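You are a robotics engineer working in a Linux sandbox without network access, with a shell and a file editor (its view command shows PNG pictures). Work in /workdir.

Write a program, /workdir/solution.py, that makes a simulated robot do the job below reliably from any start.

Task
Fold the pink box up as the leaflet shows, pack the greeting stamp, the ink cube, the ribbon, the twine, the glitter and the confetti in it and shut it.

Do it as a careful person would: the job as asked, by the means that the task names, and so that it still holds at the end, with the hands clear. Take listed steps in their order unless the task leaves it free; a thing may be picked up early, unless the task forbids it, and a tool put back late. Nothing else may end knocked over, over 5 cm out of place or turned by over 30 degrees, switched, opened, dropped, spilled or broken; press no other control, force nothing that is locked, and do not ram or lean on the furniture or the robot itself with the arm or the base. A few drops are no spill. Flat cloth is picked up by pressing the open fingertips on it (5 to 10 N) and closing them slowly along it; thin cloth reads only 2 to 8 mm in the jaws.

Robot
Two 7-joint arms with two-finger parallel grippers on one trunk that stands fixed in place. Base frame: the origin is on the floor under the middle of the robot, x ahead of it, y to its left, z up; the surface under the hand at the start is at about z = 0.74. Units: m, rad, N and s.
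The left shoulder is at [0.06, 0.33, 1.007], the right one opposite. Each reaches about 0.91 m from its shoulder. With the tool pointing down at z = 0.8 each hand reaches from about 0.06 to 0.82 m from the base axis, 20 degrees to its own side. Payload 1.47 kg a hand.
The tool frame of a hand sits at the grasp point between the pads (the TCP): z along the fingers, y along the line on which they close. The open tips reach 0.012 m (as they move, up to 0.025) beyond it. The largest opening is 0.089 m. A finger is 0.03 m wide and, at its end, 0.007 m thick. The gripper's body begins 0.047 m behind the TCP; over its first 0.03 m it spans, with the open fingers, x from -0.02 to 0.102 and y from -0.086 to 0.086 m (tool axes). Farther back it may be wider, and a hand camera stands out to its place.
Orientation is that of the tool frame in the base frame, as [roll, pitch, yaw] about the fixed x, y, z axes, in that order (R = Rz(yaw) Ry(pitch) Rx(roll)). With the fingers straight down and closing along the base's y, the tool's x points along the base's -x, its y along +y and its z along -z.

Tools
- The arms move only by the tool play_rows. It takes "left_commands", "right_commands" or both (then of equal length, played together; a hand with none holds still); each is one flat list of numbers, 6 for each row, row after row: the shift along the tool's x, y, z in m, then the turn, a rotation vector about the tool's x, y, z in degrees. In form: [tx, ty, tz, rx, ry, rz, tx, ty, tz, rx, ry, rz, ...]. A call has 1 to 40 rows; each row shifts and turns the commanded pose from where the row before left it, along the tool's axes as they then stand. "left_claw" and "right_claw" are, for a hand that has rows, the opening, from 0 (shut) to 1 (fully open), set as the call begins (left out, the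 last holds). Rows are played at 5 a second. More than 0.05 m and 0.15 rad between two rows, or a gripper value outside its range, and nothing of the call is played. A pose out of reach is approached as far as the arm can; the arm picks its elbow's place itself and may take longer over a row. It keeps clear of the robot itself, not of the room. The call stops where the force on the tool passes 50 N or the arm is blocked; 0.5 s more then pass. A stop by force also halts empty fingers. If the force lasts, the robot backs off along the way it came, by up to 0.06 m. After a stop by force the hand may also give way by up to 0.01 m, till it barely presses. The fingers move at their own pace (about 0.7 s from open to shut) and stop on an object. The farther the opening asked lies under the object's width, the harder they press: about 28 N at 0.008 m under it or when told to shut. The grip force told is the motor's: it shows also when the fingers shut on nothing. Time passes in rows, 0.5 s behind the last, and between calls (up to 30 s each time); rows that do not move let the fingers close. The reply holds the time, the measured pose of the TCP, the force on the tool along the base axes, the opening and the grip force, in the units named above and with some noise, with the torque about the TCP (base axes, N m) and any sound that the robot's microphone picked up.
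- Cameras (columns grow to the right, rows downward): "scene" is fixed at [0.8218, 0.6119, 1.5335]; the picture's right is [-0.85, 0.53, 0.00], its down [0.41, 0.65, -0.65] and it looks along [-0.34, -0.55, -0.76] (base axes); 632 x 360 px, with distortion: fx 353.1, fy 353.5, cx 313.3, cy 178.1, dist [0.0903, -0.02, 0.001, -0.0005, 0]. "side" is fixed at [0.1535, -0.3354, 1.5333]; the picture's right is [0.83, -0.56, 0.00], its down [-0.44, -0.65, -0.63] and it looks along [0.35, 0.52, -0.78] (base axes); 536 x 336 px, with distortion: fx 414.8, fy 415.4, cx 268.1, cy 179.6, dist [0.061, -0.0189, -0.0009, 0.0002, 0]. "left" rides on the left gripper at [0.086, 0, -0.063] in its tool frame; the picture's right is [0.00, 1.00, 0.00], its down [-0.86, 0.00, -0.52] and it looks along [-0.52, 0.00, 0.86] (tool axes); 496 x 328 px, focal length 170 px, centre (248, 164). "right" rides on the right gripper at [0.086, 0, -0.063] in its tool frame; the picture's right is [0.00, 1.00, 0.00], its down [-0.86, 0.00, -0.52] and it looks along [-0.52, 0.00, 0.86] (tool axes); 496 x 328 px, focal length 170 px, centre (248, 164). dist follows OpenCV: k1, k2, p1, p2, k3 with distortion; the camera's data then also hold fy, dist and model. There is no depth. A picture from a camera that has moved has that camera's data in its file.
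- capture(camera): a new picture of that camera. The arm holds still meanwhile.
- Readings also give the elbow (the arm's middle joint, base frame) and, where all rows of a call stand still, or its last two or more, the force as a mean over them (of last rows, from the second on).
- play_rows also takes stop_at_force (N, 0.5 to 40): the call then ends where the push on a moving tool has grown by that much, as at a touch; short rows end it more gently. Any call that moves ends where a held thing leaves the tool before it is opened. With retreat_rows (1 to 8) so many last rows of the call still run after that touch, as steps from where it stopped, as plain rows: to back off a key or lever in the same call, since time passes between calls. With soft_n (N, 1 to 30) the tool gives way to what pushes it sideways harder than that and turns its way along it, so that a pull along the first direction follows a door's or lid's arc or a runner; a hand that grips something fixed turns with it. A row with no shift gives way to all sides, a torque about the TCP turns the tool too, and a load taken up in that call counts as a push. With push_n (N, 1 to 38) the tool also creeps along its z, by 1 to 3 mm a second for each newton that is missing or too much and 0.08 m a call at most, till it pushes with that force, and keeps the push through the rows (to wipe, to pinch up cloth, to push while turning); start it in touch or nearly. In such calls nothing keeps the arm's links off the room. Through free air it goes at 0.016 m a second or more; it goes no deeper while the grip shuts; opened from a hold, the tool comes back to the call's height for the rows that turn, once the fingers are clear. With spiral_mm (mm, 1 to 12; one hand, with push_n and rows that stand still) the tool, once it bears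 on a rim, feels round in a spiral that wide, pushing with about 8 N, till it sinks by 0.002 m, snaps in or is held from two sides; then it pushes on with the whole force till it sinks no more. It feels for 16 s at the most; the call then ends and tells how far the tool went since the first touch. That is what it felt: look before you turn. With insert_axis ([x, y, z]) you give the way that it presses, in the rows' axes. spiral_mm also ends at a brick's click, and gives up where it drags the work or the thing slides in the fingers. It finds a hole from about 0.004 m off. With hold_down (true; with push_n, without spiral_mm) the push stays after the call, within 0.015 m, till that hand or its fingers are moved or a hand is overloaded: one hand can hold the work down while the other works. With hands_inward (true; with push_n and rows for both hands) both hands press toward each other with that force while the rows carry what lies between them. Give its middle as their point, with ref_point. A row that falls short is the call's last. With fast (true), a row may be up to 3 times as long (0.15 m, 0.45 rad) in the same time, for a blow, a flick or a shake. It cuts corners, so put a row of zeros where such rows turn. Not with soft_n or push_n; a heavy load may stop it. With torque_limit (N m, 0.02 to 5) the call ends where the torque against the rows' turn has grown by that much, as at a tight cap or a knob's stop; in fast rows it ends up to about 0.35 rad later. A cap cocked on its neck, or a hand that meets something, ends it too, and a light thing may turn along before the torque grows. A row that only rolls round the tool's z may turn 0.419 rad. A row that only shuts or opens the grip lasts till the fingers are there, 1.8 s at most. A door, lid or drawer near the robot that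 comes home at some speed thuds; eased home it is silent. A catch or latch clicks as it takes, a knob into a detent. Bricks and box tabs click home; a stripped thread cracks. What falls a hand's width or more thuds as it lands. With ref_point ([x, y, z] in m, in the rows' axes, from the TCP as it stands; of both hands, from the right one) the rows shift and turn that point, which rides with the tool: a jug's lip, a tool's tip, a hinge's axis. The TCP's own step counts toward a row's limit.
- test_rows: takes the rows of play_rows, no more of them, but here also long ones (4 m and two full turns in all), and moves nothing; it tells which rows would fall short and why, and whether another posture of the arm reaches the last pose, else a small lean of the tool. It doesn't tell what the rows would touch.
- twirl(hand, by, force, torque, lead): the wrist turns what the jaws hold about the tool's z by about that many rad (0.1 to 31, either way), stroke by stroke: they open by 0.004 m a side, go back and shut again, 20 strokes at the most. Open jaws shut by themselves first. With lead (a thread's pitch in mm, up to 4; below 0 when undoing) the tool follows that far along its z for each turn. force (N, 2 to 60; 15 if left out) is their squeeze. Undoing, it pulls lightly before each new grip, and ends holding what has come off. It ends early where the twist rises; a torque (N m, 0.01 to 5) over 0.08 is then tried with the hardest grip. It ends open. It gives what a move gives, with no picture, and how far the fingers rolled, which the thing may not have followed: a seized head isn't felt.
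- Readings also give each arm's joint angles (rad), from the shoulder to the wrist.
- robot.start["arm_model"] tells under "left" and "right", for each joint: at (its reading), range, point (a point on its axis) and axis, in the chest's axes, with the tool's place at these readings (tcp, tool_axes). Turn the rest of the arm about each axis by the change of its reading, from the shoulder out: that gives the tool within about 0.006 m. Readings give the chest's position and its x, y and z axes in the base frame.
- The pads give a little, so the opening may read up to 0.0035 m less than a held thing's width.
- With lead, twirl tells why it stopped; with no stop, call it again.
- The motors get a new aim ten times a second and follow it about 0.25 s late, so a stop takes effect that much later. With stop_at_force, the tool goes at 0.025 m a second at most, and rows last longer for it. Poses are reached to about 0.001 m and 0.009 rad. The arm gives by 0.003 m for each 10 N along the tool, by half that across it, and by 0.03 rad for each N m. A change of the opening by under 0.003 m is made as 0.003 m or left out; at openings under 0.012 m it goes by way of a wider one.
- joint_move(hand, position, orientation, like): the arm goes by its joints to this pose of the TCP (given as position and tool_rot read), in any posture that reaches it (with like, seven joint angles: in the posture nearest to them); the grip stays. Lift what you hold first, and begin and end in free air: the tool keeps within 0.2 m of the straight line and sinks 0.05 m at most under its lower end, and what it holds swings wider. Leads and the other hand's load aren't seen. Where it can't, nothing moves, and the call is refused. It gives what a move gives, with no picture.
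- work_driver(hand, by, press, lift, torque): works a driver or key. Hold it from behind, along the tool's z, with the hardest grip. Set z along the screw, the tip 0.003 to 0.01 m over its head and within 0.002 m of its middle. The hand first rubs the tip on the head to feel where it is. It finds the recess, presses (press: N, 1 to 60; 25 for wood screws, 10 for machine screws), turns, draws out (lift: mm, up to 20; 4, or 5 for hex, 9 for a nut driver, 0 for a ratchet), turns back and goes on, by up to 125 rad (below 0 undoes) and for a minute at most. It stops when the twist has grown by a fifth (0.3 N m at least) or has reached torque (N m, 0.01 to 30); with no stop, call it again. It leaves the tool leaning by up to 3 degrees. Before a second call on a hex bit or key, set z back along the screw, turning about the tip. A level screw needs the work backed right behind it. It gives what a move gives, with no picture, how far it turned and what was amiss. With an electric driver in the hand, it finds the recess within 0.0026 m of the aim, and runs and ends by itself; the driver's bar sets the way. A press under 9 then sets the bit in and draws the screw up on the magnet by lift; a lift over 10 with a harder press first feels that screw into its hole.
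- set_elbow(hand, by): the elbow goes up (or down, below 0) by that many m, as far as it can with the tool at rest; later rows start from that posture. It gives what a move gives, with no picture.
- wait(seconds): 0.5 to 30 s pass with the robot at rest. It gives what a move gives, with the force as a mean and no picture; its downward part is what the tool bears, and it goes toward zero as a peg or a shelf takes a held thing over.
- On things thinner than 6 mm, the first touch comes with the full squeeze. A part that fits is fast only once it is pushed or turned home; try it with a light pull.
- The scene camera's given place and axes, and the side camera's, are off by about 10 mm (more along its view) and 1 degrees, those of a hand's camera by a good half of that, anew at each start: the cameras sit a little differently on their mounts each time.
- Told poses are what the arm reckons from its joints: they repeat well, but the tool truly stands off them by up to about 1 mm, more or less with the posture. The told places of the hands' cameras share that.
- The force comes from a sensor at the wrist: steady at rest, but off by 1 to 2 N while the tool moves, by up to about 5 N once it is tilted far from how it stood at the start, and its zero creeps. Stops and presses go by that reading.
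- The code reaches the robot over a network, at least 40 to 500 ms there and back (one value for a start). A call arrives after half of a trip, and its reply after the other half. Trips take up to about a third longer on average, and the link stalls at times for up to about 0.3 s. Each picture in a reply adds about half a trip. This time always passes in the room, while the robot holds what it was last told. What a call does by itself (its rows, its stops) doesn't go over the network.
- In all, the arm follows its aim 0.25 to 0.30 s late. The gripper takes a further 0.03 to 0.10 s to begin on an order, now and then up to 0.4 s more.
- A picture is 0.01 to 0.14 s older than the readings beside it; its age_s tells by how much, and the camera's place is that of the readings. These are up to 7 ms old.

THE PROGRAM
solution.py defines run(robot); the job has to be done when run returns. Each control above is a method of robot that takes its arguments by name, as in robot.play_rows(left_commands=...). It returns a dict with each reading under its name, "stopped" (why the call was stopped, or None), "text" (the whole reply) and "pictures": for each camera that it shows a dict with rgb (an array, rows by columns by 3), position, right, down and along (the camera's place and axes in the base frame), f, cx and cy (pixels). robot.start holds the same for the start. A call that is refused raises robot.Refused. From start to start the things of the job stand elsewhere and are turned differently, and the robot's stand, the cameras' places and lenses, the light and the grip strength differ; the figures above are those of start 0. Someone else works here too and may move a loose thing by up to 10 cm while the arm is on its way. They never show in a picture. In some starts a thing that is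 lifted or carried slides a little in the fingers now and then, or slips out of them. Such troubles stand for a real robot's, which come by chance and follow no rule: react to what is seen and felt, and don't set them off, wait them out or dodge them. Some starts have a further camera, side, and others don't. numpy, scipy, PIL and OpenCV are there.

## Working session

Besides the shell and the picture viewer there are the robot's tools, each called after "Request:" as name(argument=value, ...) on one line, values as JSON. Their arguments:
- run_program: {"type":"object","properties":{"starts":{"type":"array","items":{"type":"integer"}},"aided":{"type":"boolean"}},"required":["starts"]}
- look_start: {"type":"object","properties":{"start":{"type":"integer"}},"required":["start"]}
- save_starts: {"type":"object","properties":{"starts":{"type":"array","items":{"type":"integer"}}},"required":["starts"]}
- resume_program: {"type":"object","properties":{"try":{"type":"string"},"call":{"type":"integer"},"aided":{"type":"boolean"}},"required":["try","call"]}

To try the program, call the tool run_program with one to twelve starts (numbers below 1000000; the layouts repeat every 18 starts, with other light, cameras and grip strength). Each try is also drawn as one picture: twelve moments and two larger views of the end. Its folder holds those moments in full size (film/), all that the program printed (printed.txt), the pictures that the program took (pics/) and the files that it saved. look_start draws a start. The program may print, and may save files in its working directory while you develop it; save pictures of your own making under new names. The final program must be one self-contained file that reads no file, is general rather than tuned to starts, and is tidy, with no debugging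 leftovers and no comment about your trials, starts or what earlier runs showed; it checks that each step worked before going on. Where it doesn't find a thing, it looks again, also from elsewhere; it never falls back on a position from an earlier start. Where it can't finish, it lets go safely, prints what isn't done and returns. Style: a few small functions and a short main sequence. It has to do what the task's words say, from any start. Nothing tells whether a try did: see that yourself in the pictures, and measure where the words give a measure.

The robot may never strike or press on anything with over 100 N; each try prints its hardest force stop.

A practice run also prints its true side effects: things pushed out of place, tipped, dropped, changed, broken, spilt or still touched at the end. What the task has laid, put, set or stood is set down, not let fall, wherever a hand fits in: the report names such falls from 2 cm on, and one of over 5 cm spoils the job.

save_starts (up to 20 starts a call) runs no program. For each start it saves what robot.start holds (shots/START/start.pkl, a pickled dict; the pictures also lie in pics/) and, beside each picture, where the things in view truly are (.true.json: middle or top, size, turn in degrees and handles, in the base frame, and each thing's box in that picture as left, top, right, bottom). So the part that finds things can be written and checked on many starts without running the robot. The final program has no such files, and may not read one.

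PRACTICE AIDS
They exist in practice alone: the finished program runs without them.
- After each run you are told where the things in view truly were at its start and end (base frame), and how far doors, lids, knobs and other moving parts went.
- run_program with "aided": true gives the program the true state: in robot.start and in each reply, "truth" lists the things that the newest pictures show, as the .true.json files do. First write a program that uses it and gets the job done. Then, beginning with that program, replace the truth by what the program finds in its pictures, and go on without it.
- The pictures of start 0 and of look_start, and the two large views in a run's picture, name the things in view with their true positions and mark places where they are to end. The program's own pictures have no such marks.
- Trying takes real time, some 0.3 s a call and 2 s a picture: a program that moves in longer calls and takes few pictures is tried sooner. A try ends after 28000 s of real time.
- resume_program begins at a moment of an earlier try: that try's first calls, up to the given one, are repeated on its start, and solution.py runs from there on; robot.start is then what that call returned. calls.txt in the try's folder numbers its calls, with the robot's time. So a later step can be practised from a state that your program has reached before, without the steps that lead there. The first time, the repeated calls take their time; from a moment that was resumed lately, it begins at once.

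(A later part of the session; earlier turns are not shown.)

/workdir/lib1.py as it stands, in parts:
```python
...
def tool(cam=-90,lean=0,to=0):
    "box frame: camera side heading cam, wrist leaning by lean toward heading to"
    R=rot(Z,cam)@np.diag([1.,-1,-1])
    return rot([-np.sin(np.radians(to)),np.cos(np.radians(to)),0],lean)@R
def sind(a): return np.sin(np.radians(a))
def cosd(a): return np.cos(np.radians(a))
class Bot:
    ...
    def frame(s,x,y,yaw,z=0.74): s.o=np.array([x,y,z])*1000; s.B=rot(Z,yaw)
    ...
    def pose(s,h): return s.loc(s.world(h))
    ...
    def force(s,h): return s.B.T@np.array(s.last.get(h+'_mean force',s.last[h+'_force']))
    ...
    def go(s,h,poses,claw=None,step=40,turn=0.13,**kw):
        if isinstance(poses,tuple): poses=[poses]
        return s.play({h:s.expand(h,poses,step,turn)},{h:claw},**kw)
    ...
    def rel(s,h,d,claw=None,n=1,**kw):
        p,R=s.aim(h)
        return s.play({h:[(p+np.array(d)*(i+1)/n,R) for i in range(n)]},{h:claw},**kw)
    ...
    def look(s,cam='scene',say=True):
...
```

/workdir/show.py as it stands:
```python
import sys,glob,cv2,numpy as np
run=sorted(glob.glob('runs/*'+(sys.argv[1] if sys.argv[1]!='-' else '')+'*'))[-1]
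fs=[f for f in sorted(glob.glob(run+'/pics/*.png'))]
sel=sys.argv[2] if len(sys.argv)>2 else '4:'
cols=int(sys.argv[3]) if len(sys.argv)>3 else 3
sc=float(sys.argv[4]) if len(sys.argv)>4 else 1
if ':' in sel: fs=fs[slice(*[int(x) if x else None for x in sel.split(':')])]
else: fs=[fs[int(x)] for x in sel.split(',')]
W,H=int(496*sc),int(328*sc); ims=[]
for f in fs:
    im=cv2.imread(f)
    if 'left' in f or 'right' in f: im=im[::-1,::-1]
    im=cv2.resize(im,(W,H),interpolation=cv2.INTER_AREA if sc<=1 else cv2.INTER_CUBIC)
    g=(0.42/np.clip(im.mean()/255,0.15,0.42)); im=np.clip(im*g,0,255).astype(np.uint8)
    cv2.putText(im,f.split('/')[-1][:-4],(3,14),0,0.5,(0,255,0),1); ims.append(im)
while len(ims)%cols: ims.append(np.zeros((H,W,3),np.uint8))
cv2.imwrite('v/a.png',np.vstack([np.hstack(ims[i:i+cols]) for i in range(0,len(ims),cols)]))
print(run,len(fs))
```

Request:
run_program(starts=[11], aided=true)

```text
start 11: the program ran to its end; ended at 30 s after 31 calls; force stops 0; side effects: swap box is still touched; picture: runs/005_start11/film.png
truly, at the start (base frame, m): pink box middle [0.514, 0.093, 0.741], turned -75.0 degrees; greeting stamp middle [0.675, -0.171, 0.757], turned -176.0 degrees; pink box inside top [0.516, 0.093, 0.743], turned -75.0 degrees; ink cube middle [0.585, -0.173, 0.757], turned 170.0 degrees; ribbon middle [0.67, -0.348, 0.757], turned 169.0 degrees; twine middle [0.578, -0.346, 0.757], turned -172.0 degrees; glitter middle [0.675, -0.259, 0.757], turned -175.0 degrees; confetti middle [0.584, -0.256, 0.757], turned 172.0 degrees; pink box inner wall middle [0.375, 0.055, 0.741], turned to -0.0 degrees (shut 90.0, open 0.0); pink box wall top middle [0.401, 0.062, 0.741], turned to -0.0 degrees (shut 90.0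, open 0.0); pink box front wall middle [0.427, 0.069, 0.741], turned to -0.0 degrees (shut 90.0, open 0.0); pink box right front ear middle [0.457, -0.052, 0.741], turned to -0.0 degrees (shut 90.0, open 0.0); pink box left front ear middle [0.392, 0.189, 0.741], turned to -0.0 degrees (shut 90.0, open 0.0); pink box right side middle [0.546, -0.028, 0.741], turned to 0.0 degrees (shut 90.0, open 0.0); napkin middle [0.493, -0.669, 0.761], its own corners [[0.504, -0.624, 0.74], [0.547, -0.715, 0.747], [0.427, -0.782, 0.74], [0.38, -0.616, 0.74]], 35% lying open; pink box left side middle [0.481, 0.213, 0.741], turned to 0.0 degrees (shut 90.0, open 0.0)
truly, at the end (base frame, m): pink box middle [0.52, 0.081, 0.741], turned -75.0 degrees; greeting stamp middle [0.675, -0.171, 0.757], turned -176.0 degrees; pink box inside top [0.522, 0.082, 0.743], turned -75.0 degrees; ink cube middle [0.585, -0.173, 0.757], turned 170.0 degrees; ribbon middle [0.67, -0.348, 0.757], turned 169.0 degrees; twine middle [0.578, -0.346, 0.757], turned -172.0 degrees; glitter middle [0.675, -0.259, 0.757], turned -175.0 degrees; confetti middle [0.584, -0.256, 0.757], turned 172.0 degrees; pink box left side middle [0.487, 0.202, 0.742], turned to 1.2 degrees (shut 90.0, open 0.0); pink box right side middle [0.553, -0.04, 0.742], turned to 0.0 degrees (shut 90.0, open 0.0); pink box left back ear middle [0.574, 0.225, 0.742], turned to 0.0 degrees (shut 90.0, open 0.0); pink box left front ear middle [0.398, 0.177, 0.742], turned to 0.0 degrees (shut 90.0, open 0.0); pink box front wall middle [0.433, 0.057, 0.742], turned to 0.0 degrees (shut 90.0, open 0.0); pink box back wall middle [0.607, 0.105, 0.741], turned to 0.0 degrees (shut 90.0, open 0.0); pink box right back ear middle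 [0.639, -0.016, 0.742], turned to 0.0 degrees (shut 90.0, open 0.0); pink box right front ear middle [0.464, -0.064, 0.742], turned to 0.0 degrees (shut 90.0, open 0.0)
truly, parts that move: pink box inner wall turns from 90 (shut) to 0 (open) degrees: -0 at the start, -0 to -0 on the way, -0 at the end; pink box wall top turns from 90 (shut) to 0 (open) degrees: -0 at the start, -0 to -0 on the way, -0 at the end; pink box front wall turns from 90 (shut) to 0 (open) degrees: -0 at the start, -0 to -0 on the way, 0 at the end; pink box right front ear turns from 90 (shut) to 0 (open) degrees: -0 at the start, -0 to -0 on the way, 0 at the end; pink box left front ear turns from 90 (shut) to 0 (open) degrees: -0 at the start, -0 to -0 on the way, 0 at the end; pink box right side turns from 90 (shut) to 0 (open) degrees: 0 at the start, 0 to 0 on the way, 0 at the end; pink box left side turns from 90 (shut) to 0 (open) degrees: 0 at the start, 0 to 2.7 on the way, 1.2 at the end; pink box left back ear turns from 90 (shut) to 0 (open) degrees: 0 at the start, 0 to 0 on the way, 0 at the end
t8 R [70.6  0.1 27.7] e [ 0.6  0.1 12.7] 0 F [-0.1  0.7  0.9] w0.0 stopped in row 1 (right hand): the force on the tool changed by as much as was asked; the commanded pose now lies on the row's lin
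t9 R [70.3  0.5 27. ] e [-0.3  0.4  5.3] 0 F [ 0.8 -4.1 10.5] w0.0 
t10 R [70.   1.9 26.8] e [-0.7  1.7 11.1] 0 F [ 1.5 -7.1 18.9] w0.0 
t13 L [-109.4    0.6   15.1] e [ 0.6  0.6 10.1] 0 F [-0.  -0.5  1.2] w88.8 stopped in row 1 (left hand): the force on the tool changed by as much as was asked; the commanded pose now lies on the row's line
t14 L [-109.5    0.7   15.2] e [-0.1  0.  -0.4] 0 F [ 0.5 -0.2  0.9] w88.8 
t14 L [-107.9    1.2   15.5] e [-0.   0.5 -0.1] 0 F [0.2 0.  0.1] w88.8 
t15 L [-106.7    0.5   15.3] e [-0.3 -0.1 -0.3] 0 F [-0.1 -0.3  0.1] w88.8 
t16 L [-105.1    0.1   15.4] e [-0.2 -0.5 -0.2] 0 F [-0.5 -0.2  0.2] w88.8 
t17 L [-104.1    0.8   15.1] e [-0.8  0.2 -0.5] 0 F [-2.2 -0.4  0.2] w88.8 
t18 L [-102.8    0.4   15.4] e [-0.9 -0.2 -0.2] 0 F [-2.5  0.   0.2] w88.8 
t19 L [-101.1    0.5   15.3] e [-0.8 -0.1 -0.3] 0 F [-2.6 -0.3  0.2] w88.8 
t20 L [-99.4   0.3  15.2] e [-0.5 -0.3 -0.4] 0 F [-2.7 -0.9  0.9] w88.8 
t20 L [-98.1   0.3  15.4] e [-0.7 -0.3 -0.2] 0 F [-2.9 -0.3  0.4] w88.8 
t21 L [-96.1   0.9  15.5] e [-0.3  0.3 -0.1] 0 F [-2.7 -0.1  0. ] w88.8 
t22 L [-94.4   0.7  15.6] e [-0.1  0.   0. ] 0 F [-2.8 -0.1 -0.2] w88.8 
t23 L [-94.    0.5  15.7] e [-1.1 -0.1  0.1] 0 F [-2.8 -0.2 -0.1] w88.8 
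t24 L [-91.8   1.1  15.4] e [-0.5  0.5 -0.2] 0 F [-3.8 -0.1  1.4] w88.8 
  LOOK left box [13.1  2.7  1. ] yaw -75.0 tilt 0; ls=-0 rs=0 lbe=0 lfe=0 fw=0 bw=0 rbe=0 rfe=0
t25 L [-91.4   0.8  17.9] e [-0.2  0.2 -0.7] 0 F [-1.1 -0.3 -0.7] w88.8 
  LOOK left box [13.1  2.7  1. ] yaw -75.0 tilt 0; ls=3 rs=0 lbe=0 lfe=0 fw=0 bw=0 rbe=0 rfe=0
t26 L [-90.7   0.8  21.7] e [-0.   0.2  0.1] 0 F [ 0.1 -0.4 -0.2] w88.8 
  LOOK left box [13.1  2.7  1. ] yaw -75.0 tilt 0; ls=1 rs=0 lbe=0 lfe=0 fw=0 bw=0 rbe=0 rfe=0
t27 L [-89.8   0.3  24.2] e [ 0.1 -0.3 -0.4] 0 F [ 0.1 -0.2  0. ] w88.8 
  LOOK left box [13.1  2.7  1. ] yaw -75.0 tilt 0; ls=1 rs=0 lbe=0 lfe=0 fw=0 bw=0 rbe=0 rfe=0
t28 L [-88.6   0.9  27.8] e [0.2 0.2 0.2] 0 F [ 0.2 -0.1 -0.2] w88.8 
  LOOK left box [13.1  2.7  1. ] yaw -75.0 tilt 0; ls=1 rs=0 lbe=0 lfe=0 fw=0 bw=0 rbe=0 rfe=0
t30 L [-87.5   0.4  29.9] e [-0.1 -0.3 -0.7] 0 F [ 0.1 -0.2 -0.1] w88.8 
  LOOK left box [13.1  2.7  1. ] yaw -75.0 tilt 0; ls=1 rs=0 lbe=0 lfe=0 fw=0 bw=0 rbe=0 rfe=0
```

```bash
cd /workdir; cat > e1.py <<'E'
def run(robot):
    b=Bot(robot); b.frame(0.514,0.093,-75)
    R=tool(-90,8,0)
    def rr(): print('    right',b.pose('right')[0],b.force('right'))
    b.go('left',([-150,0,200],tool()),claw=1,quiet=True)
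    b.go('right',[([120,0,150],R),([75,0,40],R)],claw=0,quiet=True)
    b.go('right',([75,0,15],R),stop_at_force=3)
    b.rel('right',[0,0,0],n=6,push_n=25,hold_down=True)
    L=tool(-90,4,180)
    b.go('left',([-110,0,25],L),quiet=True)
    rr()
    b.go('left',([-110,0,5],L),stop_at_force=3)
    b.rel('left',[3,0,0.5],n=2)
    rr()
    for i in range(6):
        b.rel('left',[1.5,0,0],n=1)
        if b.force('left')[0]<-6: break
    rr()
    b.look('left')
    for i in range(5):
        b.rel('left',[0.2+0.3*i,0,3],n=2)
        b.look('left')
E
cat lib1.py e1.py > solution.py
```

```text
(no output)
```

Request:
run_program(starts=[11], aided=true)

```text
start 11: the program ran to its end; ended at 22 s after 22 calls; force stops 0; side effects: swap box is still touched; swap box left side is still touched; picture: runs/006_start11/film.png
truly, at the start (base frame, m): pink box middle [0.514, 0.093, 0.741], turned -75.0 degrees; greeting stamp middle [0.675, -0.171, 0.757], turned -176.0 degrees; pink box inside top [0.516, 0.093, 0.743], turned -75.0 degrees; ink cube middle [0.585, -0.173, 0.757], turned 170.0 degrees; ribbon middle [0.67, -0.348, 0.757], turned 169.0 degrees; twine middle [0.578, -0.346, 0.757], turned -172.0 degrees; glitter middle [0.675, -0.259, 0.757], turned -175.0 degrees; confetti middle [0.584, -0.256, 0.757], turned 172.0 degrees; pink box inner wall middle [0.375, 0.055, 0.741], turned to -0.0 degrees (shut 90.0, open 0.0); pink box wall top middle [0.401, 0.062, 0.741], turned to -0.0 degrees (shut 90.0, open 0.0); pink box front wall middle [0.427, 0.069, 0.741], turned to -0.0 degrees (shut 90.0, open 0.0); pink box right front ear middle [0.457, -0.052, 0.741], turned to -0.0 degrees (shut 90.0, open 0.0); pink box left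 front ear middle [0.392, 0.189, 0.741], turned to -0.0 degrees (shut 90.0, open 0.0); pink box right side middle [0.546, -0.028, 0.741], turned to 0.0 degrees (shut 90.0, open 0.0); napkin middle [0.493, -0.669, 0.761], its own corners [[0.504, -0.624, 0.74], [0.547, -0.715, 0.747], [0.427, -0.782, 0.74], [0.38, -0.616, 0.74]], 35% lying open; pink box left side middle [0.481, 0.213, 0.741], turned to 0.0 degrees (shut 90.0, open 0.0)
truly, at the end (base frame, m): pink box middle [0.516, 0.094, 0.741], turned -75.0 degrees; greeting stamp middle [0.675, -0.171, 0.757], turned -176.0 degrees; pink box inside top [0.518, 0.095, 0.743], turned -75.0 degrees; ink cube middle [0.585, -0.173, 0.757], turned 170.0 degrees; ribbon middle [0.67, -0.348, 0.757], turned 169.0 degrees; twine middle [0.578, -0.346, 0.757], turned -172.0 degrees; glitter middle [0.675, -0.259, 0.757], turned -175.0 degrees; confetti middle [0.584, -0.256, 0.757], turned 172.0 degrees; pink box left side middle [0.484, 0.214, 0.748], turned to 15.9 degrees (shut 90.0, open 0.0); pink box right side middle [0.549, -0.027, 0.741], turned to 0.1 degrees (shut 90.0, open 0.0); pink box left back ear middle [0.571, 0.237, 0.748], turned to 0.0 degrees (shut 90.0, open 0.0); pink box left front ear middle [0.395, 0.19, 0.748], turned to -0.0 degrees (shut 90.0, open 0.0); pink box right back ear middle [0.636, -0.003, 0.741], turned to 0.1 degrees (shut 90.0, open 0.0); pink box right front ear middle [0.46, -0.051, 0.742], turned to 0.0 degrees (shut 90.0, open 0.0); pink box back wall middle [0.604, 0.118, 0.741], turned to 0.1 degrees (shut 90.0, open 0.0); pink box front wall middle [0.429, 0.071, 0.742], turned to 0.0 degrees (shut 90.0, open 0.0)
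truly, parts that move: pink box inner wall turns from 90 (shut) to 0 (open) degrees: -0 at the start, -0 to -0 on the way, -0 at the end; pink box wall top turns from 90 (shut) to 0 (open) degrees: -0 at the start, -0 to -0 on the way, -0 at the end; pink box front wall turns from 90 (shut) to 0 (open) degrees: -0 at the start, -0 to -0 on the way, 0 at the end; pink box right front ear turns from 90 (shut) to 0 (open) degrees: -0 at the start, -0 to -0 on the way, 0 at the end; pink box left front ear turns from 90 (shut) to 0 (open) degrees: -0 at the start, -0 to -0 on the way, -0 at the end; pink box right side turns from 90 (shut) to 0 (open) degrees: 0 at the start, 0 to 0.1 on the way, 0.1 at the end; pink box left side turns from 90 (shut) to 0 (open) degrees: 0 at the start, 0 to 15.9 on the way, 15.9 at the end; pink box left back ear turns from 90 (shut) to 0 (open) degrees: 0 at the start, 0 to 0 on the way, 0 at the end
t7 R [75.9  0.4 27.9] e [ 0.9  0.4 12.9] 0 F [-0.4  0.5  0.2] w0.0 stopped in row 1 (right hand): the force on the tool changed by as much as was asked; the commanded pose now lies on the row's lin
t9 R [74.8  2.5 26.9] e [-1.1  2.2 -1. ] 0 F [ 3.  -7.6 19.6] w0.0 
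    right [74.7  2.6 27. ] [ 3.7 -9.1 25. ]
t12 L [-109.3    0.3   15.3] e [ 0.7  0.3 10.3] 0 F [-0.1 -0.5  1.1] w88.8 stopped in row 1 (left hand): the force on the tool changed by as much as was asked; the commanded pose now lies on the row's line
t13 L [-106.     0.    15.3] e [ 0.3 -0.3 -0.5] 0 F [-0.4  0.   0.7] w88.8 
    right [74.6  2.9 26.9] [ 3.7 -9.  24.8]
t14 L [-105.4    0.3   15.6] e [-0.6 -0.  -0.2] 0 F [-1.2  0.1  0.3] w88.8 
t15 L [-105.3    0.4   15.5] e [-1.9  0.1 -0.3] 0 F [-4.1 -0.1  0.3] w88.8 
t16 L [-105.3    0.4   15.4] e [-3.4  0.1 -0.4] 0 F [-5.6 -0.1  0.9] w88.8 
t16 L [-105.2    0.4   15.3] e [-4.8  0.1 -0.5] 0 F [-8.2  0.4  1.5] w88.8 
    right [74.5  3.1 27. ] [ 3.6 -8.2 24.4]
  LOOK left box [-0.4  2.2  1. ] yaw -75.0 tilt 0; ls=-0 rs=0 lbe=0 lfe=-0 rbe=0 rfe=0 bw=0 fw=0
t18 L [-104.7    0.6   17.6] e [-4.6  0.3 -1.2] 0 F [-8.1  0.9 -0.2] w89.2 
  LOOK left box [-0.4  2.2  1. ] yaw -75.0 tilt 0; ls=2 rs=0 lbe=0 lfe=-0 rbe=0 rfe=0 bw=0 fw=0
t19 L [-104.5    0.6   20.2] e [-4.9  0.3 -1.6] 0 F [-8.1  1.2 -0.7] w89.2 
  LOOK left box [-0.4  2.2  1. ] yaw -75.0 tilt 0; ls=6 rs=0 lbe=0 lfe=-0 rbe=0 rfe=0 bw=0 fw=0
t20 L [-104.     0.5   23.4] e [-5.2  0.2 -1.4] 0 F [-7.5  1.5 -1.3] w89.2 
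  LOOK left box [-0.4  2.2  1. ] yaw -75.0 tilt 0; ls=10 rs=0 lbe=0 lfe=-0 rbe=0 rfe=0 bw=0 fw=0
t21 L [-103.4    0.4   25.8] e [-5.7  0.1 -2. ] 0 F [-9.1  0.6 -1.4] w89.2 
  LOOK left box [-0.4  2.2  1. ] yaw -75.0 tilt 0; ls=13 rs=0 lbe=0 lfe=-0 rbe=0 rfe=0 bw=0 fw=0
t22 L [-102.2    0.6   28.3] e [-5.9  0.3 -2.5] 0 F [-9.9  0.9 -1.3] w89.2 
  LOOK left box [-0.4  2.2  1. ] yaw -75.0 tilt 0; ls=16 rs=0 lbe=0 lfe=-0 rbe=0 rfe=0 bw=0 fw=0
```

```bash
cd /workdir; cat >> lib1.py <<'E'
def tiplen(w): return 12+np.sqrt(55**2-(35.465-(88.8-w)/2)**2)-42.04
def at(pt,R,w=0,side=None,dx=0):
    "TCP pose that puts a fingertip (pad edge; the finger toward direction side) at pt"
    sg=0 if side is None else np.sign(R[:,1]@np.asarray(side,float))
    return (np.asarray(pt,float)-R@np.array([dx,sg*w/2,tiplen(w)]),R)
E
cat > e1.py <<'E'
def run(robot):
    b=Bot(robot); b.frame(0.514,0.093,-75)
    R=tool(-90,8,0)
    b.go('left',([-150,0,200],tool()),claw=1,quiet=True)
    b.go('right',[([120,0,150],R),([75,0,40],R)],claw=0,quiet=True)
    b.go('right',([75,0,15],R),stop_at_force=3,quiet=True)
    b.rel('right',[0,0,0],n=6,push_n=25,hold_down=True)
    L=tool(-90,4,180)
    P=lambda x,z: at([x,0,z],L,88.8,-X)
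    b.go('left',[P(-154,15),P(-154,0.7)],quiet=True)
    b.go('left',P(-144,0.7),step=3)
    def arc(a,r): return P(-101.5-r*cosd(a),0.7+47.5*sind(a)*0.97)
    b.go('left',[arc(a,42.5+a*0.08) for a in range(5,50,5)])
    b.look('left')
    for top in [45,70,90,110,130,150,170]:
        if top>45:
            b.go('left',[P(-150,30)]+[P(-101.5-47.5*cosd(a),min(35,47.5*sind(a)-4)) for a in range(45,top+1,5)])
            b.look('left')
        b.go('left',[P(-155,30)],step=10,quiet=True)
        b.look('left')
    robot.wait(seconds=30); b.look('left')
E
cat lib1.py e1.py > solution.py
```

```text
(no output)
```

Request:
run_program(starts=[11], aided=true)

```text
start 11: the program ran to its end; ended at 87 s after 36 calls; force stops 1, the hardest at 50 N; side effects: swap box is still touched; picture: runs/007_start11/film.png
truly, at the start (base frame, m): pink box middle [0.514, 0.093, 0.741], turned -75.0 degrees; greeting stamp middle [0.675, -0.171, 0.757], turned -176.0 degrees; pink box inside top [0.516, 0.093, 0.743], turned -75.0 degrees; ink cube middle [0.585, -0.173, 0.757], turned 170.0 degrees; ribbon middle [0.67, -0.348, 0.757], turned 169.0 degrees; twine middle [0.578, -0.346, 0.757], turned -172.0 degrees; glitter middle [0.675, -0.259, 0.757], turned -175.0 degrees; confetti middle [0.584, -0.256, 0.757], turned 172.0 degrees; pink box inner wall middle [0.375, 0.055, 0.741], turned to -0.0 degrees (shut 90.0, open 0.0); pink box wall top middle [0.401, 0.062, 0.741], turned to -0.0 degrees (shut 90.0, open 0.0); pink box front wall middle [0.427, 0.069, 0.741], turned to -0.0 degrees (shut 90.0, open 0.0); pink box right front ear middle [0.457, -0.052, 0.741], turned to -0.0 degrees (shut 90.0, open 0.0); pink box left front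 ear middle [0.392, 0.189, 0.741], turned to -0.0 degrees (shut 90.0, open 0.0); pink box right side middle [0.546, -0.028, 0.741], turned to 0.0 degrees (shut 90.0, open 0.0); napkin middle [0.493, -0.669, 0.761], its own corners [[0.504, -0.624, 0.74], [0.547, -0.715, 0.747], [0.427, -0.782, 0.74], [0.38, -0.616, 0.74]], 35% lying open; pink box left side middle [0.481, 0.213, 0.741], turned to 0.0 degrees (shut 90.0, open 0.0)
truly, at the end (base frame, m): pink box middle [0.522, 0.092, 0.741], turned -75.0 degrees; greeting stamp middle [0.675, -0.171, 0.757], turned -176.0 degrees; pink box inside top [0.524, 0.092, 0.743], turned -75.0 degrees; ink cube middle [0.585, -0.173, 0.757], turned 170.0 degrees; ribbon middle [0.67, -0.348, 0.757], turned 169.0 degrees; twine middle [0.578, -0.346, 0.757], turned -172.0 degrees; glitter middle [0.675, -0.259, 0.757], turned -175.0 degrees; confetti middle [0.584, -0.256, 0.757], turned 172.0 degrees; pink box left side middle [0.49, 0.213, 0.742], turned to 0.1 degrees (shut 90.0, open 0.0); pink box right side middle [0.554, -0.029, 0.742], turned to 0.2 degrees (shut 90.0, open 0.0); pink box left front ear middle [0.401, 0.189, 0.742], turned to -0.0 degrees (shut 90.0, open 0.0); pink box right back ear middle [0.641, -0.006, 0.742], turned to 0.2 degrees (shut 90.0, open 0.0); pink box left back ear middle [0.577, 0.236, 0.742], turned to 0.0 degrees (shut 90.0, open 0.0); pink box right front ear middle [0.465, -0.052, 0.742], turned to 0.0 degrees (shut 90.0, open 0.0); pink box back wall middle [0.609, 0.115, 0.741], turned to 0.0 degrees (shut 90.0, open 0.0); pink box front wall middle [0.435, 0.069, 0.742], turned to 0.0 degrees (shut 90.0, open 0.0)
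truly, parts that move: pink box inner wall turns from 90 (shut) to 0 (open) degrees: -0 at the start, -0 to -0 on the way, -0 at the end; pink box wall top turns from 90 (shut) to 0 (open) degrees: -0 at the start, -0 to -0 on the way, -0 at the end; pink box front wall turns from 90 (shut) to 0 (open) degrees: -0 at the start, -0 to -0 on the way, 0 at the end; pink box right front ear turns from 90 (shut) to 0 (open) degrees: -0 at the start, -0 to -0 on the way, 0 at the end; pink box left front ear turns from 90 (shut) to 0 (open) degrees: -0 at the start, -0 to -0 on the way, -0 at the end; pink box right side turns from 90 (shut) to 0 (open) degrees: 0 at the start, 0 to 0.2 on the way, 0.2 at the end; pink box left side turns from 90 (shut) to 0 (open) degrees: 0 at the start, 0 to 0.1 on the way, 0.1 at the end; pink box left back ear turns from 90 (shut) to 0 (open) degrees: 0 at the start, 0 to 0.1 on the way, 0 at the end
t7 R [75.9  0.4 27.9] e [ 0.9  0.4 12.9] 0 F [-0.4  0.5  0.2] w0.0 stopped in row 1 (right hand): the force on the tool changed by as much as was asked; the commanded pose now lies on the row's lin
t9 R [74.8  2.5 26.9] e [-1.1  2.2 -1. ] 0 F [ 3.  -7.6 19.6] w0.0 
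t12 L [-104.9    0.3   15. ] e [-4.4  0.3 -0.8] 1 F [-8.2 -1.1  2.2] w88.8 
t15 L [-89.9  -0.1  47.7] e [ 0.7 -0.1 -0.6] 0 F [-0.1 -0.2 -0.2] w88.8 
  LOOK left box [-0.4  2.2  1. ] yaw -75.0 tilt 0; rs=0 ls=0 rbe=0 rfe=0 lfe=0 lbe=0 bw=0 fw=0
  LOOK left box [-0.4  2.2  1. ] yaw -75.0 tilt 0; ls=0 rs=0 lfe=0 lbe=0 rbe=0 rfe=0 bw=0 fw=0
t19 L [-73.5   0.1  49.3] e [ 0.8  0.1 -0.8] 0 F [ 0.2 -0.1  0. ] w88.8 
  LOOK left box [-0.4  2.2  1. ] yaw -75.0 tilt 0; rs=0 ls=0 rbe=0 rfe=0 lfe=-0 lbe=0 bw=0 fw=0
  LOOK left box [-1.4  2.4  1. ] yaw -75.0 tilt 0; ls=0 rs=0 lfe=-0 lbe=0 rbe=0 rfe=0 bw=0 fw=0
t24 L [-57.4   0.3  49.5] e [ 0.7  0.3 -0.6] 0 F [-0.2 -0.3  0. ] w88.8 
  LOOK left box [-1.2  3.4  1. ] yaw -75.0 tilt 0; rs=0 ls=0 rbe=0 rfe=0 fw=0 bw=0 lfe=-0 lbe=0
  LOOK left box [-1.2  3.4  1. ] yaw -75.0 tilt 0; ls=0 rs=0 lfe=-0 lbe=0 rbe=0 rfe=0 bw=0 fw=0
t30 L [-42.2   0.1  50.2] e [-0.4  0.1  0.1] 0 F [-1.3 -0.1  0. ] w88.8 
  LOOK left box [-1.2  3.4  1. ] yaw -75.0 tilt 0; rs=0 ls=0 rbe=0 rfe=0 fw=0 bw=0 wt=-0 lfe=-0
  LOOK left box [-1.2  3.4  1. ] yaw -75.0 tilt 0; ls=0 rs=0 lfe=-0 lbe=0 rbe=0 rfe=0 bw=0 fw=0
t37 L [-34.7   1.3  48.3] e [-7.2  1.3  0.8] 2 F [-14.7  -3.2   5. ] w88.8 
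  LOOK left box [-1.2  3.4  1. ] yaw -75.0 tilt 0; rs=0 ls=0 rbe=0 fw=0 rfe=0 bw=0 wt=-0 lfe=-0
  LOOK left box [-1.2  3.4  1. ] yaw -75.0 tilt 0; ls=0 rs=0 lfe=-0 lbe=0 rbe=0 rfe=0 bw=0 fw=0
t45 L [-25.7   5.6  44.2] e [-8.8  5.6  9.4] 6 F [-22.9  -6.7  17.9] w88.8 
  LOOK left box [1.6 5.8 1. ] yaw -75.0 tilt 0; rs=0 bw=0 rbe=0 fw=0 ls=0 rfe=0 wt=-0 lbe=0
  LOOK left box [1.6 5.8 1. ] yaw -75.0 tilt 0; ls=0 rs=0 lfe=-0 rbe=0 lbe=0 rfe=0 bw=0 fw=0
t54 L [-22.3   7.2  41.2] e [-11.    7.2  21.9] 8 F [-0.3 -1.2  0. ] w88.8 stops so far: 1, the hardest at 50 N | stopped in row 27 (left hand): the force on the tool passed its limit at 50 N (the readings
  LOOK left box [3.  7.5 1. ] yaw -75.0 tilt 0; rs=0 bw=0 rbe=0 fw=0 ls=0 rfe=0 wt=-0 lbe=0
  LOOK left box [3.  7.5 1. ] yaw -75.0 tilt 0; ls=0 rs=0 lfe=-0 rbe=0 lbe=0 rfe=0 bw=0 fw=0
  LOOK left box [3.  7.5 1. ] yaw -75.0 tilt 0; ls=0 rs=0 lfe=-0 rbe=0 lbe=0 rfe=0 bw=0 fw=0
```

```bash
cd /workdir; python3 show.py - 4: 4 0.7
```

```text
runs/007_start11 15
```

View /workdir/v/a.png

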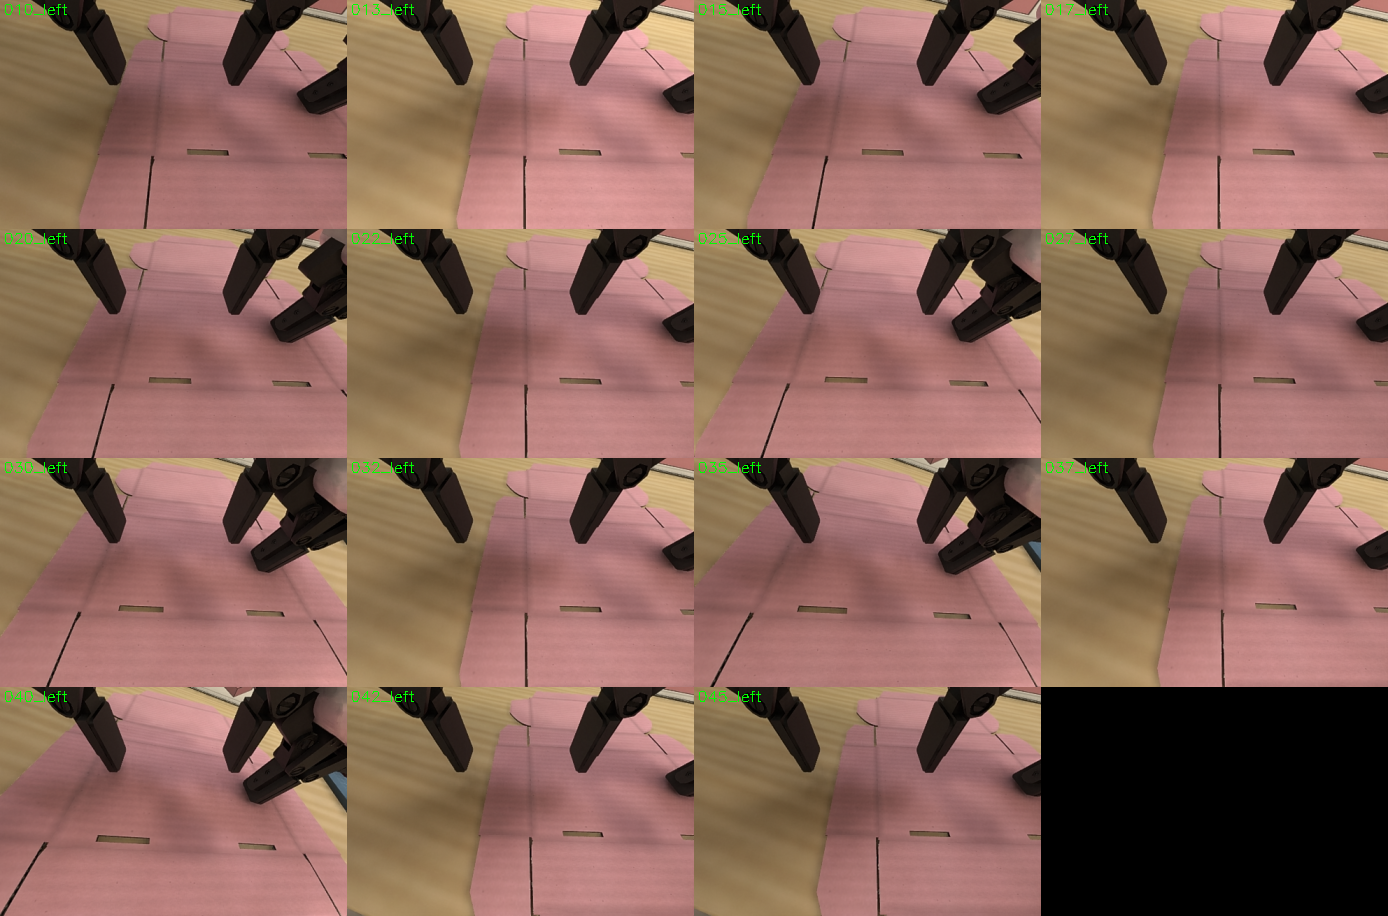

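```bash
cd /workdir; cat > e1.py <<'E'
def run(robot):
    b=Bot(robot); b.frame(0.514,0.093,-75)
    R=tool(-90,35,0)
    b.go('left',([-150,0,200],tool()),claw=1,quiet=True)
    b.go('right',[([120,0,150],R),at([50,0,12],R)],claw=0,quiet=True)
    b.go('right',at([50,0,-5],R),stop_at_force=3,quiet=True)
    zax=[float(v) for v in R.T@-Z]
    try: b.rel('right',[0,0,0],n=6,push_n=25,hold_down=True,insert_axis=zax)
    except robot.Refused as e: print(e); return
    L=tool(-90,4,180)
    P=lambda x,z: at([x,0,z],L,88.8,-X)
    b.go('left',[P(-156,15),P(-156,0.7)],quiet=True)
    b.go('left',P(-144,0.7),step=3)
    def rep():
        p,R=b.pose('left'); tip=p+R@[0,44.4,12]; F=-b.force('left'); r=tip-[-101.5,0,0]
        print('   tip',r[[0,2]],'ang %.0f'%np.degrees(np.arctan2(r[2],-r[0])),'F',F[[0,2]],'T %.0f'%(r[2]*F[0]-r[0]*F[2]),'R',b.force('right'))
    def arc(a,r): return P(-101.5-r*cosd(a),0.7+47.5*sind(a)*0.97)
    for a in range(10,70,10):
        b.go('left',[arc(a-d,41.5) for d in (7.5,5,2.5,0,0,0)],quiet=True); rep()
    b.look('left')
    b.go('left',[P(-150,25)],step=10,quiet=True)
    b.look('left')
E
cat lib1.py e1.py > solution.py
```

```text
(no output)
```

Request:
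run_program(starts=[11], aided=true)

```text
start 11: the program ran to its end; ended at 25 s after 15 calls; force stops 0; side effects: swap box is still touched; picture: runs/008_start11/film.png
truly, at the start (base frame, m): pink box middle [0.514, 0.093, 0.741], turned -75.0 degrees; greeting stamp middle [0.675, -0.171, 0.757], turned -176.0 degrees; pink box inside top [0.516, 0.093, 0.743], turned -75.0 degrees; ink cube middle [0.585, -0.173, 0.757], turned 170.0 degrees; ribbon middle [0.67, -0.348, 0.757], turned 169.0 degrees; twine middle [0.578, -0.346, 0.757], turned -172.0 degrees; glitter middle [0.675, -0.259, 0.757], turned -175.0 degrees; confetti middle [0.584, -0.256, 0.757], turned 172.0 degrees; pink box inner wall middle [0.375, 0.055, 0.741], turned to -0.0 degrees (shut 90.0, open 0.0); pink box wall top middle [0.401, 0.062, 0.741], turned to -0.0 degrees (shut 90.0, open 0.0); pink box front wall middle [0.427, 0.069, 0.741], turned to -0.0 degrees (shut 90.0, open 0.0); pink box right front ear middle [0.457, -0.052, 0.741], turned to -0.0 degrees (shut 90.0, open 0.0); pink box left front ear middle [0.392, 0.189, 0.741], turned to -0.0 degrees (shut 90.0, open 0.0); pink box right side middle [0.546, -0.028, 0.741], turned to 0.0 degrees (shut 90.0, open 0.0); napkin middle [0.493, -0.669, 0.761], its own corners [[0.504, -0.624, 0.74], [0.547, -0.715, 0.747], [0.427, -0.782, 0.74], [0.38, -0.616, 0.74]], 35% lying open; pink box left side middle [0.481, 0.213, 0.741], turned to 0.0 degrees (shut 90.0, open 0.0)
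truly, at the end (base frame, m): pink box middle [0.517, 0.094, 0.741], turned -75.0 degrees; greeting stamp middle [0.675, -0.171, 0.757], turned -176.0 degrees; pink box inside top [0.518, 0.095, 0.743], turned -75.0 degrees; ink cube middle [0.585, -0.173, 0.757], turned 170.0 degrees; ribbon middle [0.67, -0.348, 0.757], turned 169.0 degrees; twine middle [0.578, -0.346, 0.757], turned -172.0 degrees; glitter middle [0.675, -0.259, 0.757], turned -175.0 degrees; confetti middle [0.584, -0.256, 0.757], turned 172.0 degrees; pink box left side middle [0.484, 0.215, 0.744], turned to 7.0 degrees (shut 90.0, open 0.0); pink box right side middle [0.55, -0.026, 0.742], turned to 0.1 degrees (shut 90.0, open 0.0); pink box left front ear middle [0.395, 0.19, 0.744], turned to 0.0 degrees (shut 90.0, open 0.0); pink box left back ear middle [0.57, 0.239, 0.744], turned to 0.0 degrees (shut 90.0, open 0.0); pink box right back ear middle [0.636, -0.002, 0.742], turned to 0.1 degrees (shut 90.0, open 0.0); pink box right front ear middle [0.461, -0.051, 0.742], turned to 0.0 degrees (shut 90.0, open 0.0); pink box front wall middle [0.43, 0.071, 0.742], turned to 0.0 degrees (shut 90.0, open 0.0); pink box back wall middle [0.604, 0.118, 0.741], turned to 0.1 degrees (shut 90.0, open 0.0)
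truly, parts that move: pink box inner wall turns from 90 (shut) to 0 (open) degrees: -0 at the start, -0 to -0 on the way, -0 at the end; pink box wall top turns from 90 (shut) to 0 (open) degrees: -0 at the start, -0 to -0 on the way, -0 at the end; pink box front wall turns from 90 (shut) to 0 (open) degrees: -0 at the start, -0 to -0 on the way, 0 at the end; pink box right front ear turns from 90 (shut) to 0 (open) degrees: -0 at the start, -0 to -0 on the way, 0 at the end; pink box left front ear turns from 90 (shut) to 0 (open) degrees: -0 at the start, -0 to -0 on the way, 0 at the end; pink box right side turns from 90 (shut) to 0 (open) degrees: 0 at the start, 0 to 0.1 on the way, 0.1 at the end; pink box left side turns from 90 (shut) to 0 (open) degrees: 0 at the start, 0 to 18.2 on the way, 7 at the end; pink box left back ear turns from 90 (shut) to 0 (open) degrees: 0 at the start, 0 to 0 on the way, 0 at the end
t7 R [64.4 -0.2 25.9] e [ 0.6 -0.2 11.1] 0 F [-0.2  0.1  0.7] w0.0 stopped in row 1 (right hand): the force on the tool changed by as much as was asked; the commanded pose now lies on the row's lin
t9 R [63.8  1.7 24.3] e [-0.6  1.9 -1.6] 1 F [ 3.1 -7.  19.8] w0.0 
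t12 L [-104.7   -0.3   15.2] e [-4.2 -0.3 -0.6] 0 F [-7.7  0.9  0.7] w88.8 
   tip [-46.2   6.8] ang 8 F [8.4 0.8] T 97 R [ 3.8 -8.6 24.7]
   tip [-44.1  15.1] ang 19 F [7.8 1.6] T 189 R [ 3.8 -8.3 24.6]
   tip [-35.9  23.6] ang 33 F [ 4. -0.] T 95 R [ 3.6 -8.  24.4]
   tip [-31.6  30.1] ang 44 F [-0.1  0.1] T 1 R [ 3.4 -7.7 24.2]
   tip [-25.9  36.6] ang 55 F [0.  0.1] T 4 R [ 3.3 -7.4 24.1]
   tip [-20.6  40.4] ang 63 F [0.  0.1] T 2 R [ 3.1 -7.2 24. ]
  LOOK left box [-0.2  3.2  1. ] yaw -75.0 tilt 0; rs=0 ls=7 rbe=0 rfe=0 fw=0 lfe=0 bw=0 lbe=0
  LOOK left box [-0.2  3.2  1. ] yaw -75.0 tilt 0; ls=7 rs=0 lfe=0 lbe=0 rbe=0 rfe=0 fw=0 bw=0
```

```bash
cd /workdir; cat >> lib1.py <<'E'
def tr(b,r=None):
    r=r or b.last; o=[]
    for t in sorted(r.get('truth',[]),key=lambda t:t['name']):
        b.T[t['name']]=t
        if 'now' in t and abs(t['now'])>0.6: o.append('%s=%.0f'%(''.join(w[0] for w in t['name'].split()[2:]),t['now']))
        if t['name']=='pink box': o.append('box%s %.0f %s'%((b.B.T@(np.array(t['centre'])*1000-b.o)).round().astype(int),t['yaw'],t['tilt'] or ''))
    return ' '.join(o)
E
cat > e1.py <<'E'
def run(robot):
    b=Bot(robot); b.frame(0.514,0.093,-75)
    R=tool(-90,35,0)
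    b.go('left',([-150,0,200],tool()),claw=1,quiet=True)
    b.go('right',[([120,0,150],R),at([60,0,12],R)],claw=0,quiet=True)
    b.go('right',at([60,0,-5],R),stop_at_force=3,quiet=True)
    zax=[float(v) for v in R.T@-Z]
    b.rel('right',[0,0,0],n=6,push_n=25,hold_down=True,insert_axis=zax)
    L=tool(-90,4,180)
    P=lambda x,z: at([x,0,z],L,88.8,-X)
    b.go('left',[P(-156,15),P(-156,0.7)],quiet=True)
    b.go('left',P(-144,0.7),step=3)
    def rep(w=88.8):
        p,R=b.pose('left'); tip=p+R@[0,w/2,tiplen(w)]; F=-b.force('left'); r=tip-[-101.5,0,0]
        print('   tip',r[[0,2]],'F',F[[0,2]],tr(b))
    def arc(a,r,dz=0): return P(-101.5-r*cosd(a),0.7+47.5*sind(a)*0.97-dz)
    b.go('left',[arc(a,41) for a in (2.5,5,7.5,10,12.5,15,15,15)],quiet=True); rep()
    b.go('left',[P(-153,12),P(-153,0.7),P(-153,0.7)],quiet=True); rep()
    b.go('left',[P(-144,0.7)],step=3,quiet=True); rep()
    for a in range(20,70,20):
        b.go('left',[arc(a-d,41.5,4) for d in (15,10,5,0,0,0)],quiet=True); rep()
    for top in [60,90,110,130,150]:
        if top>60:
            b.go('left',[P(-150,20),P(-130,25)]+[P(-101.5-47.5*cosd(a),min(35,47.5*sind(a)-4)) for a in list(range(60,top+1,10))+[top,top]],quiet=True); rep()
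        b.go('left',[P(-150,30)],step=10,quiet=True); rep()
    b.last=robot.wait(seconds=5); rep(); b.look('left')
E
cat lib1.py e1.py > solution.py
```

```text
(no output)
```

Request:
run_program(starts=[11], aided=true)

```text
start 11: the program ran to its end; ended at 50 s after 23 calls; force stops 0; side effects: swap box is still touched; picture: runs/009_start11/film.png
truly, at the start (base frame, m): pink box middle [0.514, 0.093, 0.741], turned -75.0 degrees; greeting stamp middle [0.675, -0.171, 0.757], turned -176.0 degrees; pink box inside top [0.516, 0.093, 0.743], turned -75.0 degrees; ink cube middle [0.585, -0.173, 0.757], turned 170.0 degrees; ribbon middle [0.67, -0.348, 0.757], turned 169.0 degrees; twine middle [0.578, -0.346, 0.757], turned -172.0 degrees; glitter middle [0.675, -0.259, 0.757], turned -175.0 degrees; confetti middle [0.584, -0.256, 0.757], turned 172.0 degrees; pink box inner wall middle [0.375, 0.055, 0.741], turned to -0.0 degrees (shut 90.0, open 0.0); pink box wall top middle [0.401, 0.062, 0.741], turned to -0.0 degrees (shut 90.0, open 0.0); pink box front wall middle [0.427, 0.069, 0.741], turned to -0.0 degrees (shut 90.0, open 0.0); pink box right front ear middle [0.457, -0.052, 0.741], turned to -0.0 degrees (shut 90.0, open 0.0); pink box left front ear middle [0.392, 0.189, 0.741], turned to -0.0 degrees (shut 90.0, open 0.0); pink box right side middle [0.546, -0.028, 0.741], turned to 0.0 degrees (shut 90.0, open 0.0); napkin middle [0.493, -0.669, 0.761], its own corners [[0.504, -0.624, 0.74], [0.547, -0.715, 0.747], [0.427, -0.782, 0.74], [0.38, -0.616, 0.74]], 35% lying open; pink box left side middle [0.481, 0.213, 0.741], turned to 0.0 degrees (shut 90.0, open 0.0)
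truly, at the end (base frame, m): pink box middle [0.518, 0.094, 0.741], turned -75.0 degrees; greeting stamp middle [0.675, -0.171, 0.757], turned -176.0 degrees; pink box inside top [0.52, 0.094, 0.743], turned -75.0 degrees; ink cube middle [0.585, -0.173, 0.757], turned 170.0 degrees; ribbon middle [0.67, -0.348, 0.757], turned 169.0 degrees; twine middle [0.578, -0.346, 0.757], turned -172.0 degrees; glitter middle [0.675, -0.259, 0.757], turned -175.0 degrees; confetti middle [0.584, -0.256, 0.757], turned 172.0 degrees; pink box left side middle [0.49, 0.196, 0.765], turned to 77.8 degrees (shut 90.0, open 0.0); pink box right side middle [0.552, -0.027, 0.742], turned to 0.1 degrees (shut 90.0, open 0.0); pink box left front ear middle [0.4, 0.178, 0.763], turned to -12.5 degrees (shut 90.0, open 0.0); pink box left back ear middle [0.575, 0.225, 0.763], turned to -12.5 degrees (shut 90.0, open 0.0); pink box right front ear middle [0.463, -0.051, 0.742], turned to 0.0 degrees (shut 90.0, open 0.0); pink box right back ear middle [0.638, -0.003, 0.742], turned to 0.1 degrees (shut 90.0, open 0.0); pink box front wall middle [0.431, 0.07, 0.742], turned to 0.0 degrees (shut 90.0, open 0.0); pink box back wall middle [0.606, 0.118, 0.741], turned to 0.1 degrees (shut 90.0, open 0.0)
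truly, parts that move: pink box inner wall turns from 90 (shut) to 0 (open) degrees: -0 at the start, -0 to -0 on the way, -0 at the end; pink box wall top turns from 90 (shut) to 0 (open) degrees: -0 at the start, -0 to -0 on the way, -0 at the end; pink box front wall turns from 90 (shut) to 0 (open) degrees: -0 at the start, -0 to -0 on the way, 0 at the end; pink box right front ear turns from 90 (shut) to 0 (open) degrees: -0 at the start, -0 to -0 on the way, 0 at the end; pink box left front ear turns from 90 (shut) to 0 (open) degrees: -0 at the start, -28.2 to -0 on the way, -12.5 at the end; pink box right side turns from 90 (shut) to 0 (open) degrees: 0 at the start, 0 to 0.1 on the way, 0.1 at the end; pink box left side turns from 90 (shut) to 0 (open) degrees: 0 at the start, 0 to 147.4 on the way, 77.8 at the end; pink box left back ear turns from 90 (shut) to 0 (open) degrees: 0 at the start, -28.1 to 0.1 on the way, -12.5 at the end
t7 R [74.  -1.1 25.8] e [ 0.1 -1.1 11. ] 0 F [ 0.1 -0.5  1.1] w0.0 stopped in row 1 (right hand): the force on the tool changed by as much as was asked; the commanded pose now lies on the row's lin
t9 R [73.5  1.2 24.1] e [-0.5  2.3 -1.7] 0 F [ 2.8 -8.  19.8] w0.0 
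t12 L [-104.8    0.4   15. ] e [-4.2  0.4 -0.8] 0 F [-7.6  0.6  1.3] w88.8 
   tip [-45.2   9.8] F [9.7 1. ] box[0 3 1] -75  ls=12
   tip [-50.6   0.4] F [0.1 0.1] box[0 3 1] -75 
   tip [-46.6   0.2] F [ 7.8 -2.4] box[0 3 1] -75 
   tip [-44.9  10.3] F [9.9 1. ] box[0 3 1] -75  ls=12
   tip [-37.7  26.1] F [11.5 -3.1] box[0 3 1] -75  ls=34
   tip [-24.8  39. ] F [ 8.7 -6.5] box[0 3 1] -75  ls=56
   tip [-47.1  29.6] F [-0.1 -0.1] box[0 3 1] -75  ls=25
   tip [-0.6 35. ] F [ 1.8 -5.8] box[1 4 1] -75  ls=90
   tip [-47.3  29.9] F [-0.1 -0. ] box[1 4 1] -75  ls=48
   tip [15.8 33.6] F [3.4 0.3] box[0 4 1] -75  ls=116
   tip [-47.5  29.3] F [-0.2 -0.2] box[0 4 1] -75  ls=58
   tip [30.2 31.9] F [ 3.7 -1. ] box[0 4 1] -75  lbe=-1 lfe=-1 ls=135
   tip [-48.3  29.2] F [-0.1  0.1] box[0 4 1] -75  lbe=-1 lfe=-1 ls=69
   tip [35.7 23.7] F [ 14.1 -13.5] box[0 4 1] -75  lbe=-28 lfe=-28 ls=147
   tip [-47.6  28.4] F [-0.2 -0.1] box[0 4 1] -75  lbe=-12 lfe=-12 ls=78
   tip [-47.4  28.2] F [-0.2 -0.1] box[0 4 1] -75  lbe=-12 lfe=-12 ls=78
  LOOK left box [0.1 4.1 1. ] yaw -75.0 tilt 0; ls=78 rs=0 lfe=-12 lbe=-12 rfe=0 rbe=0 fw=0 bw=0
```

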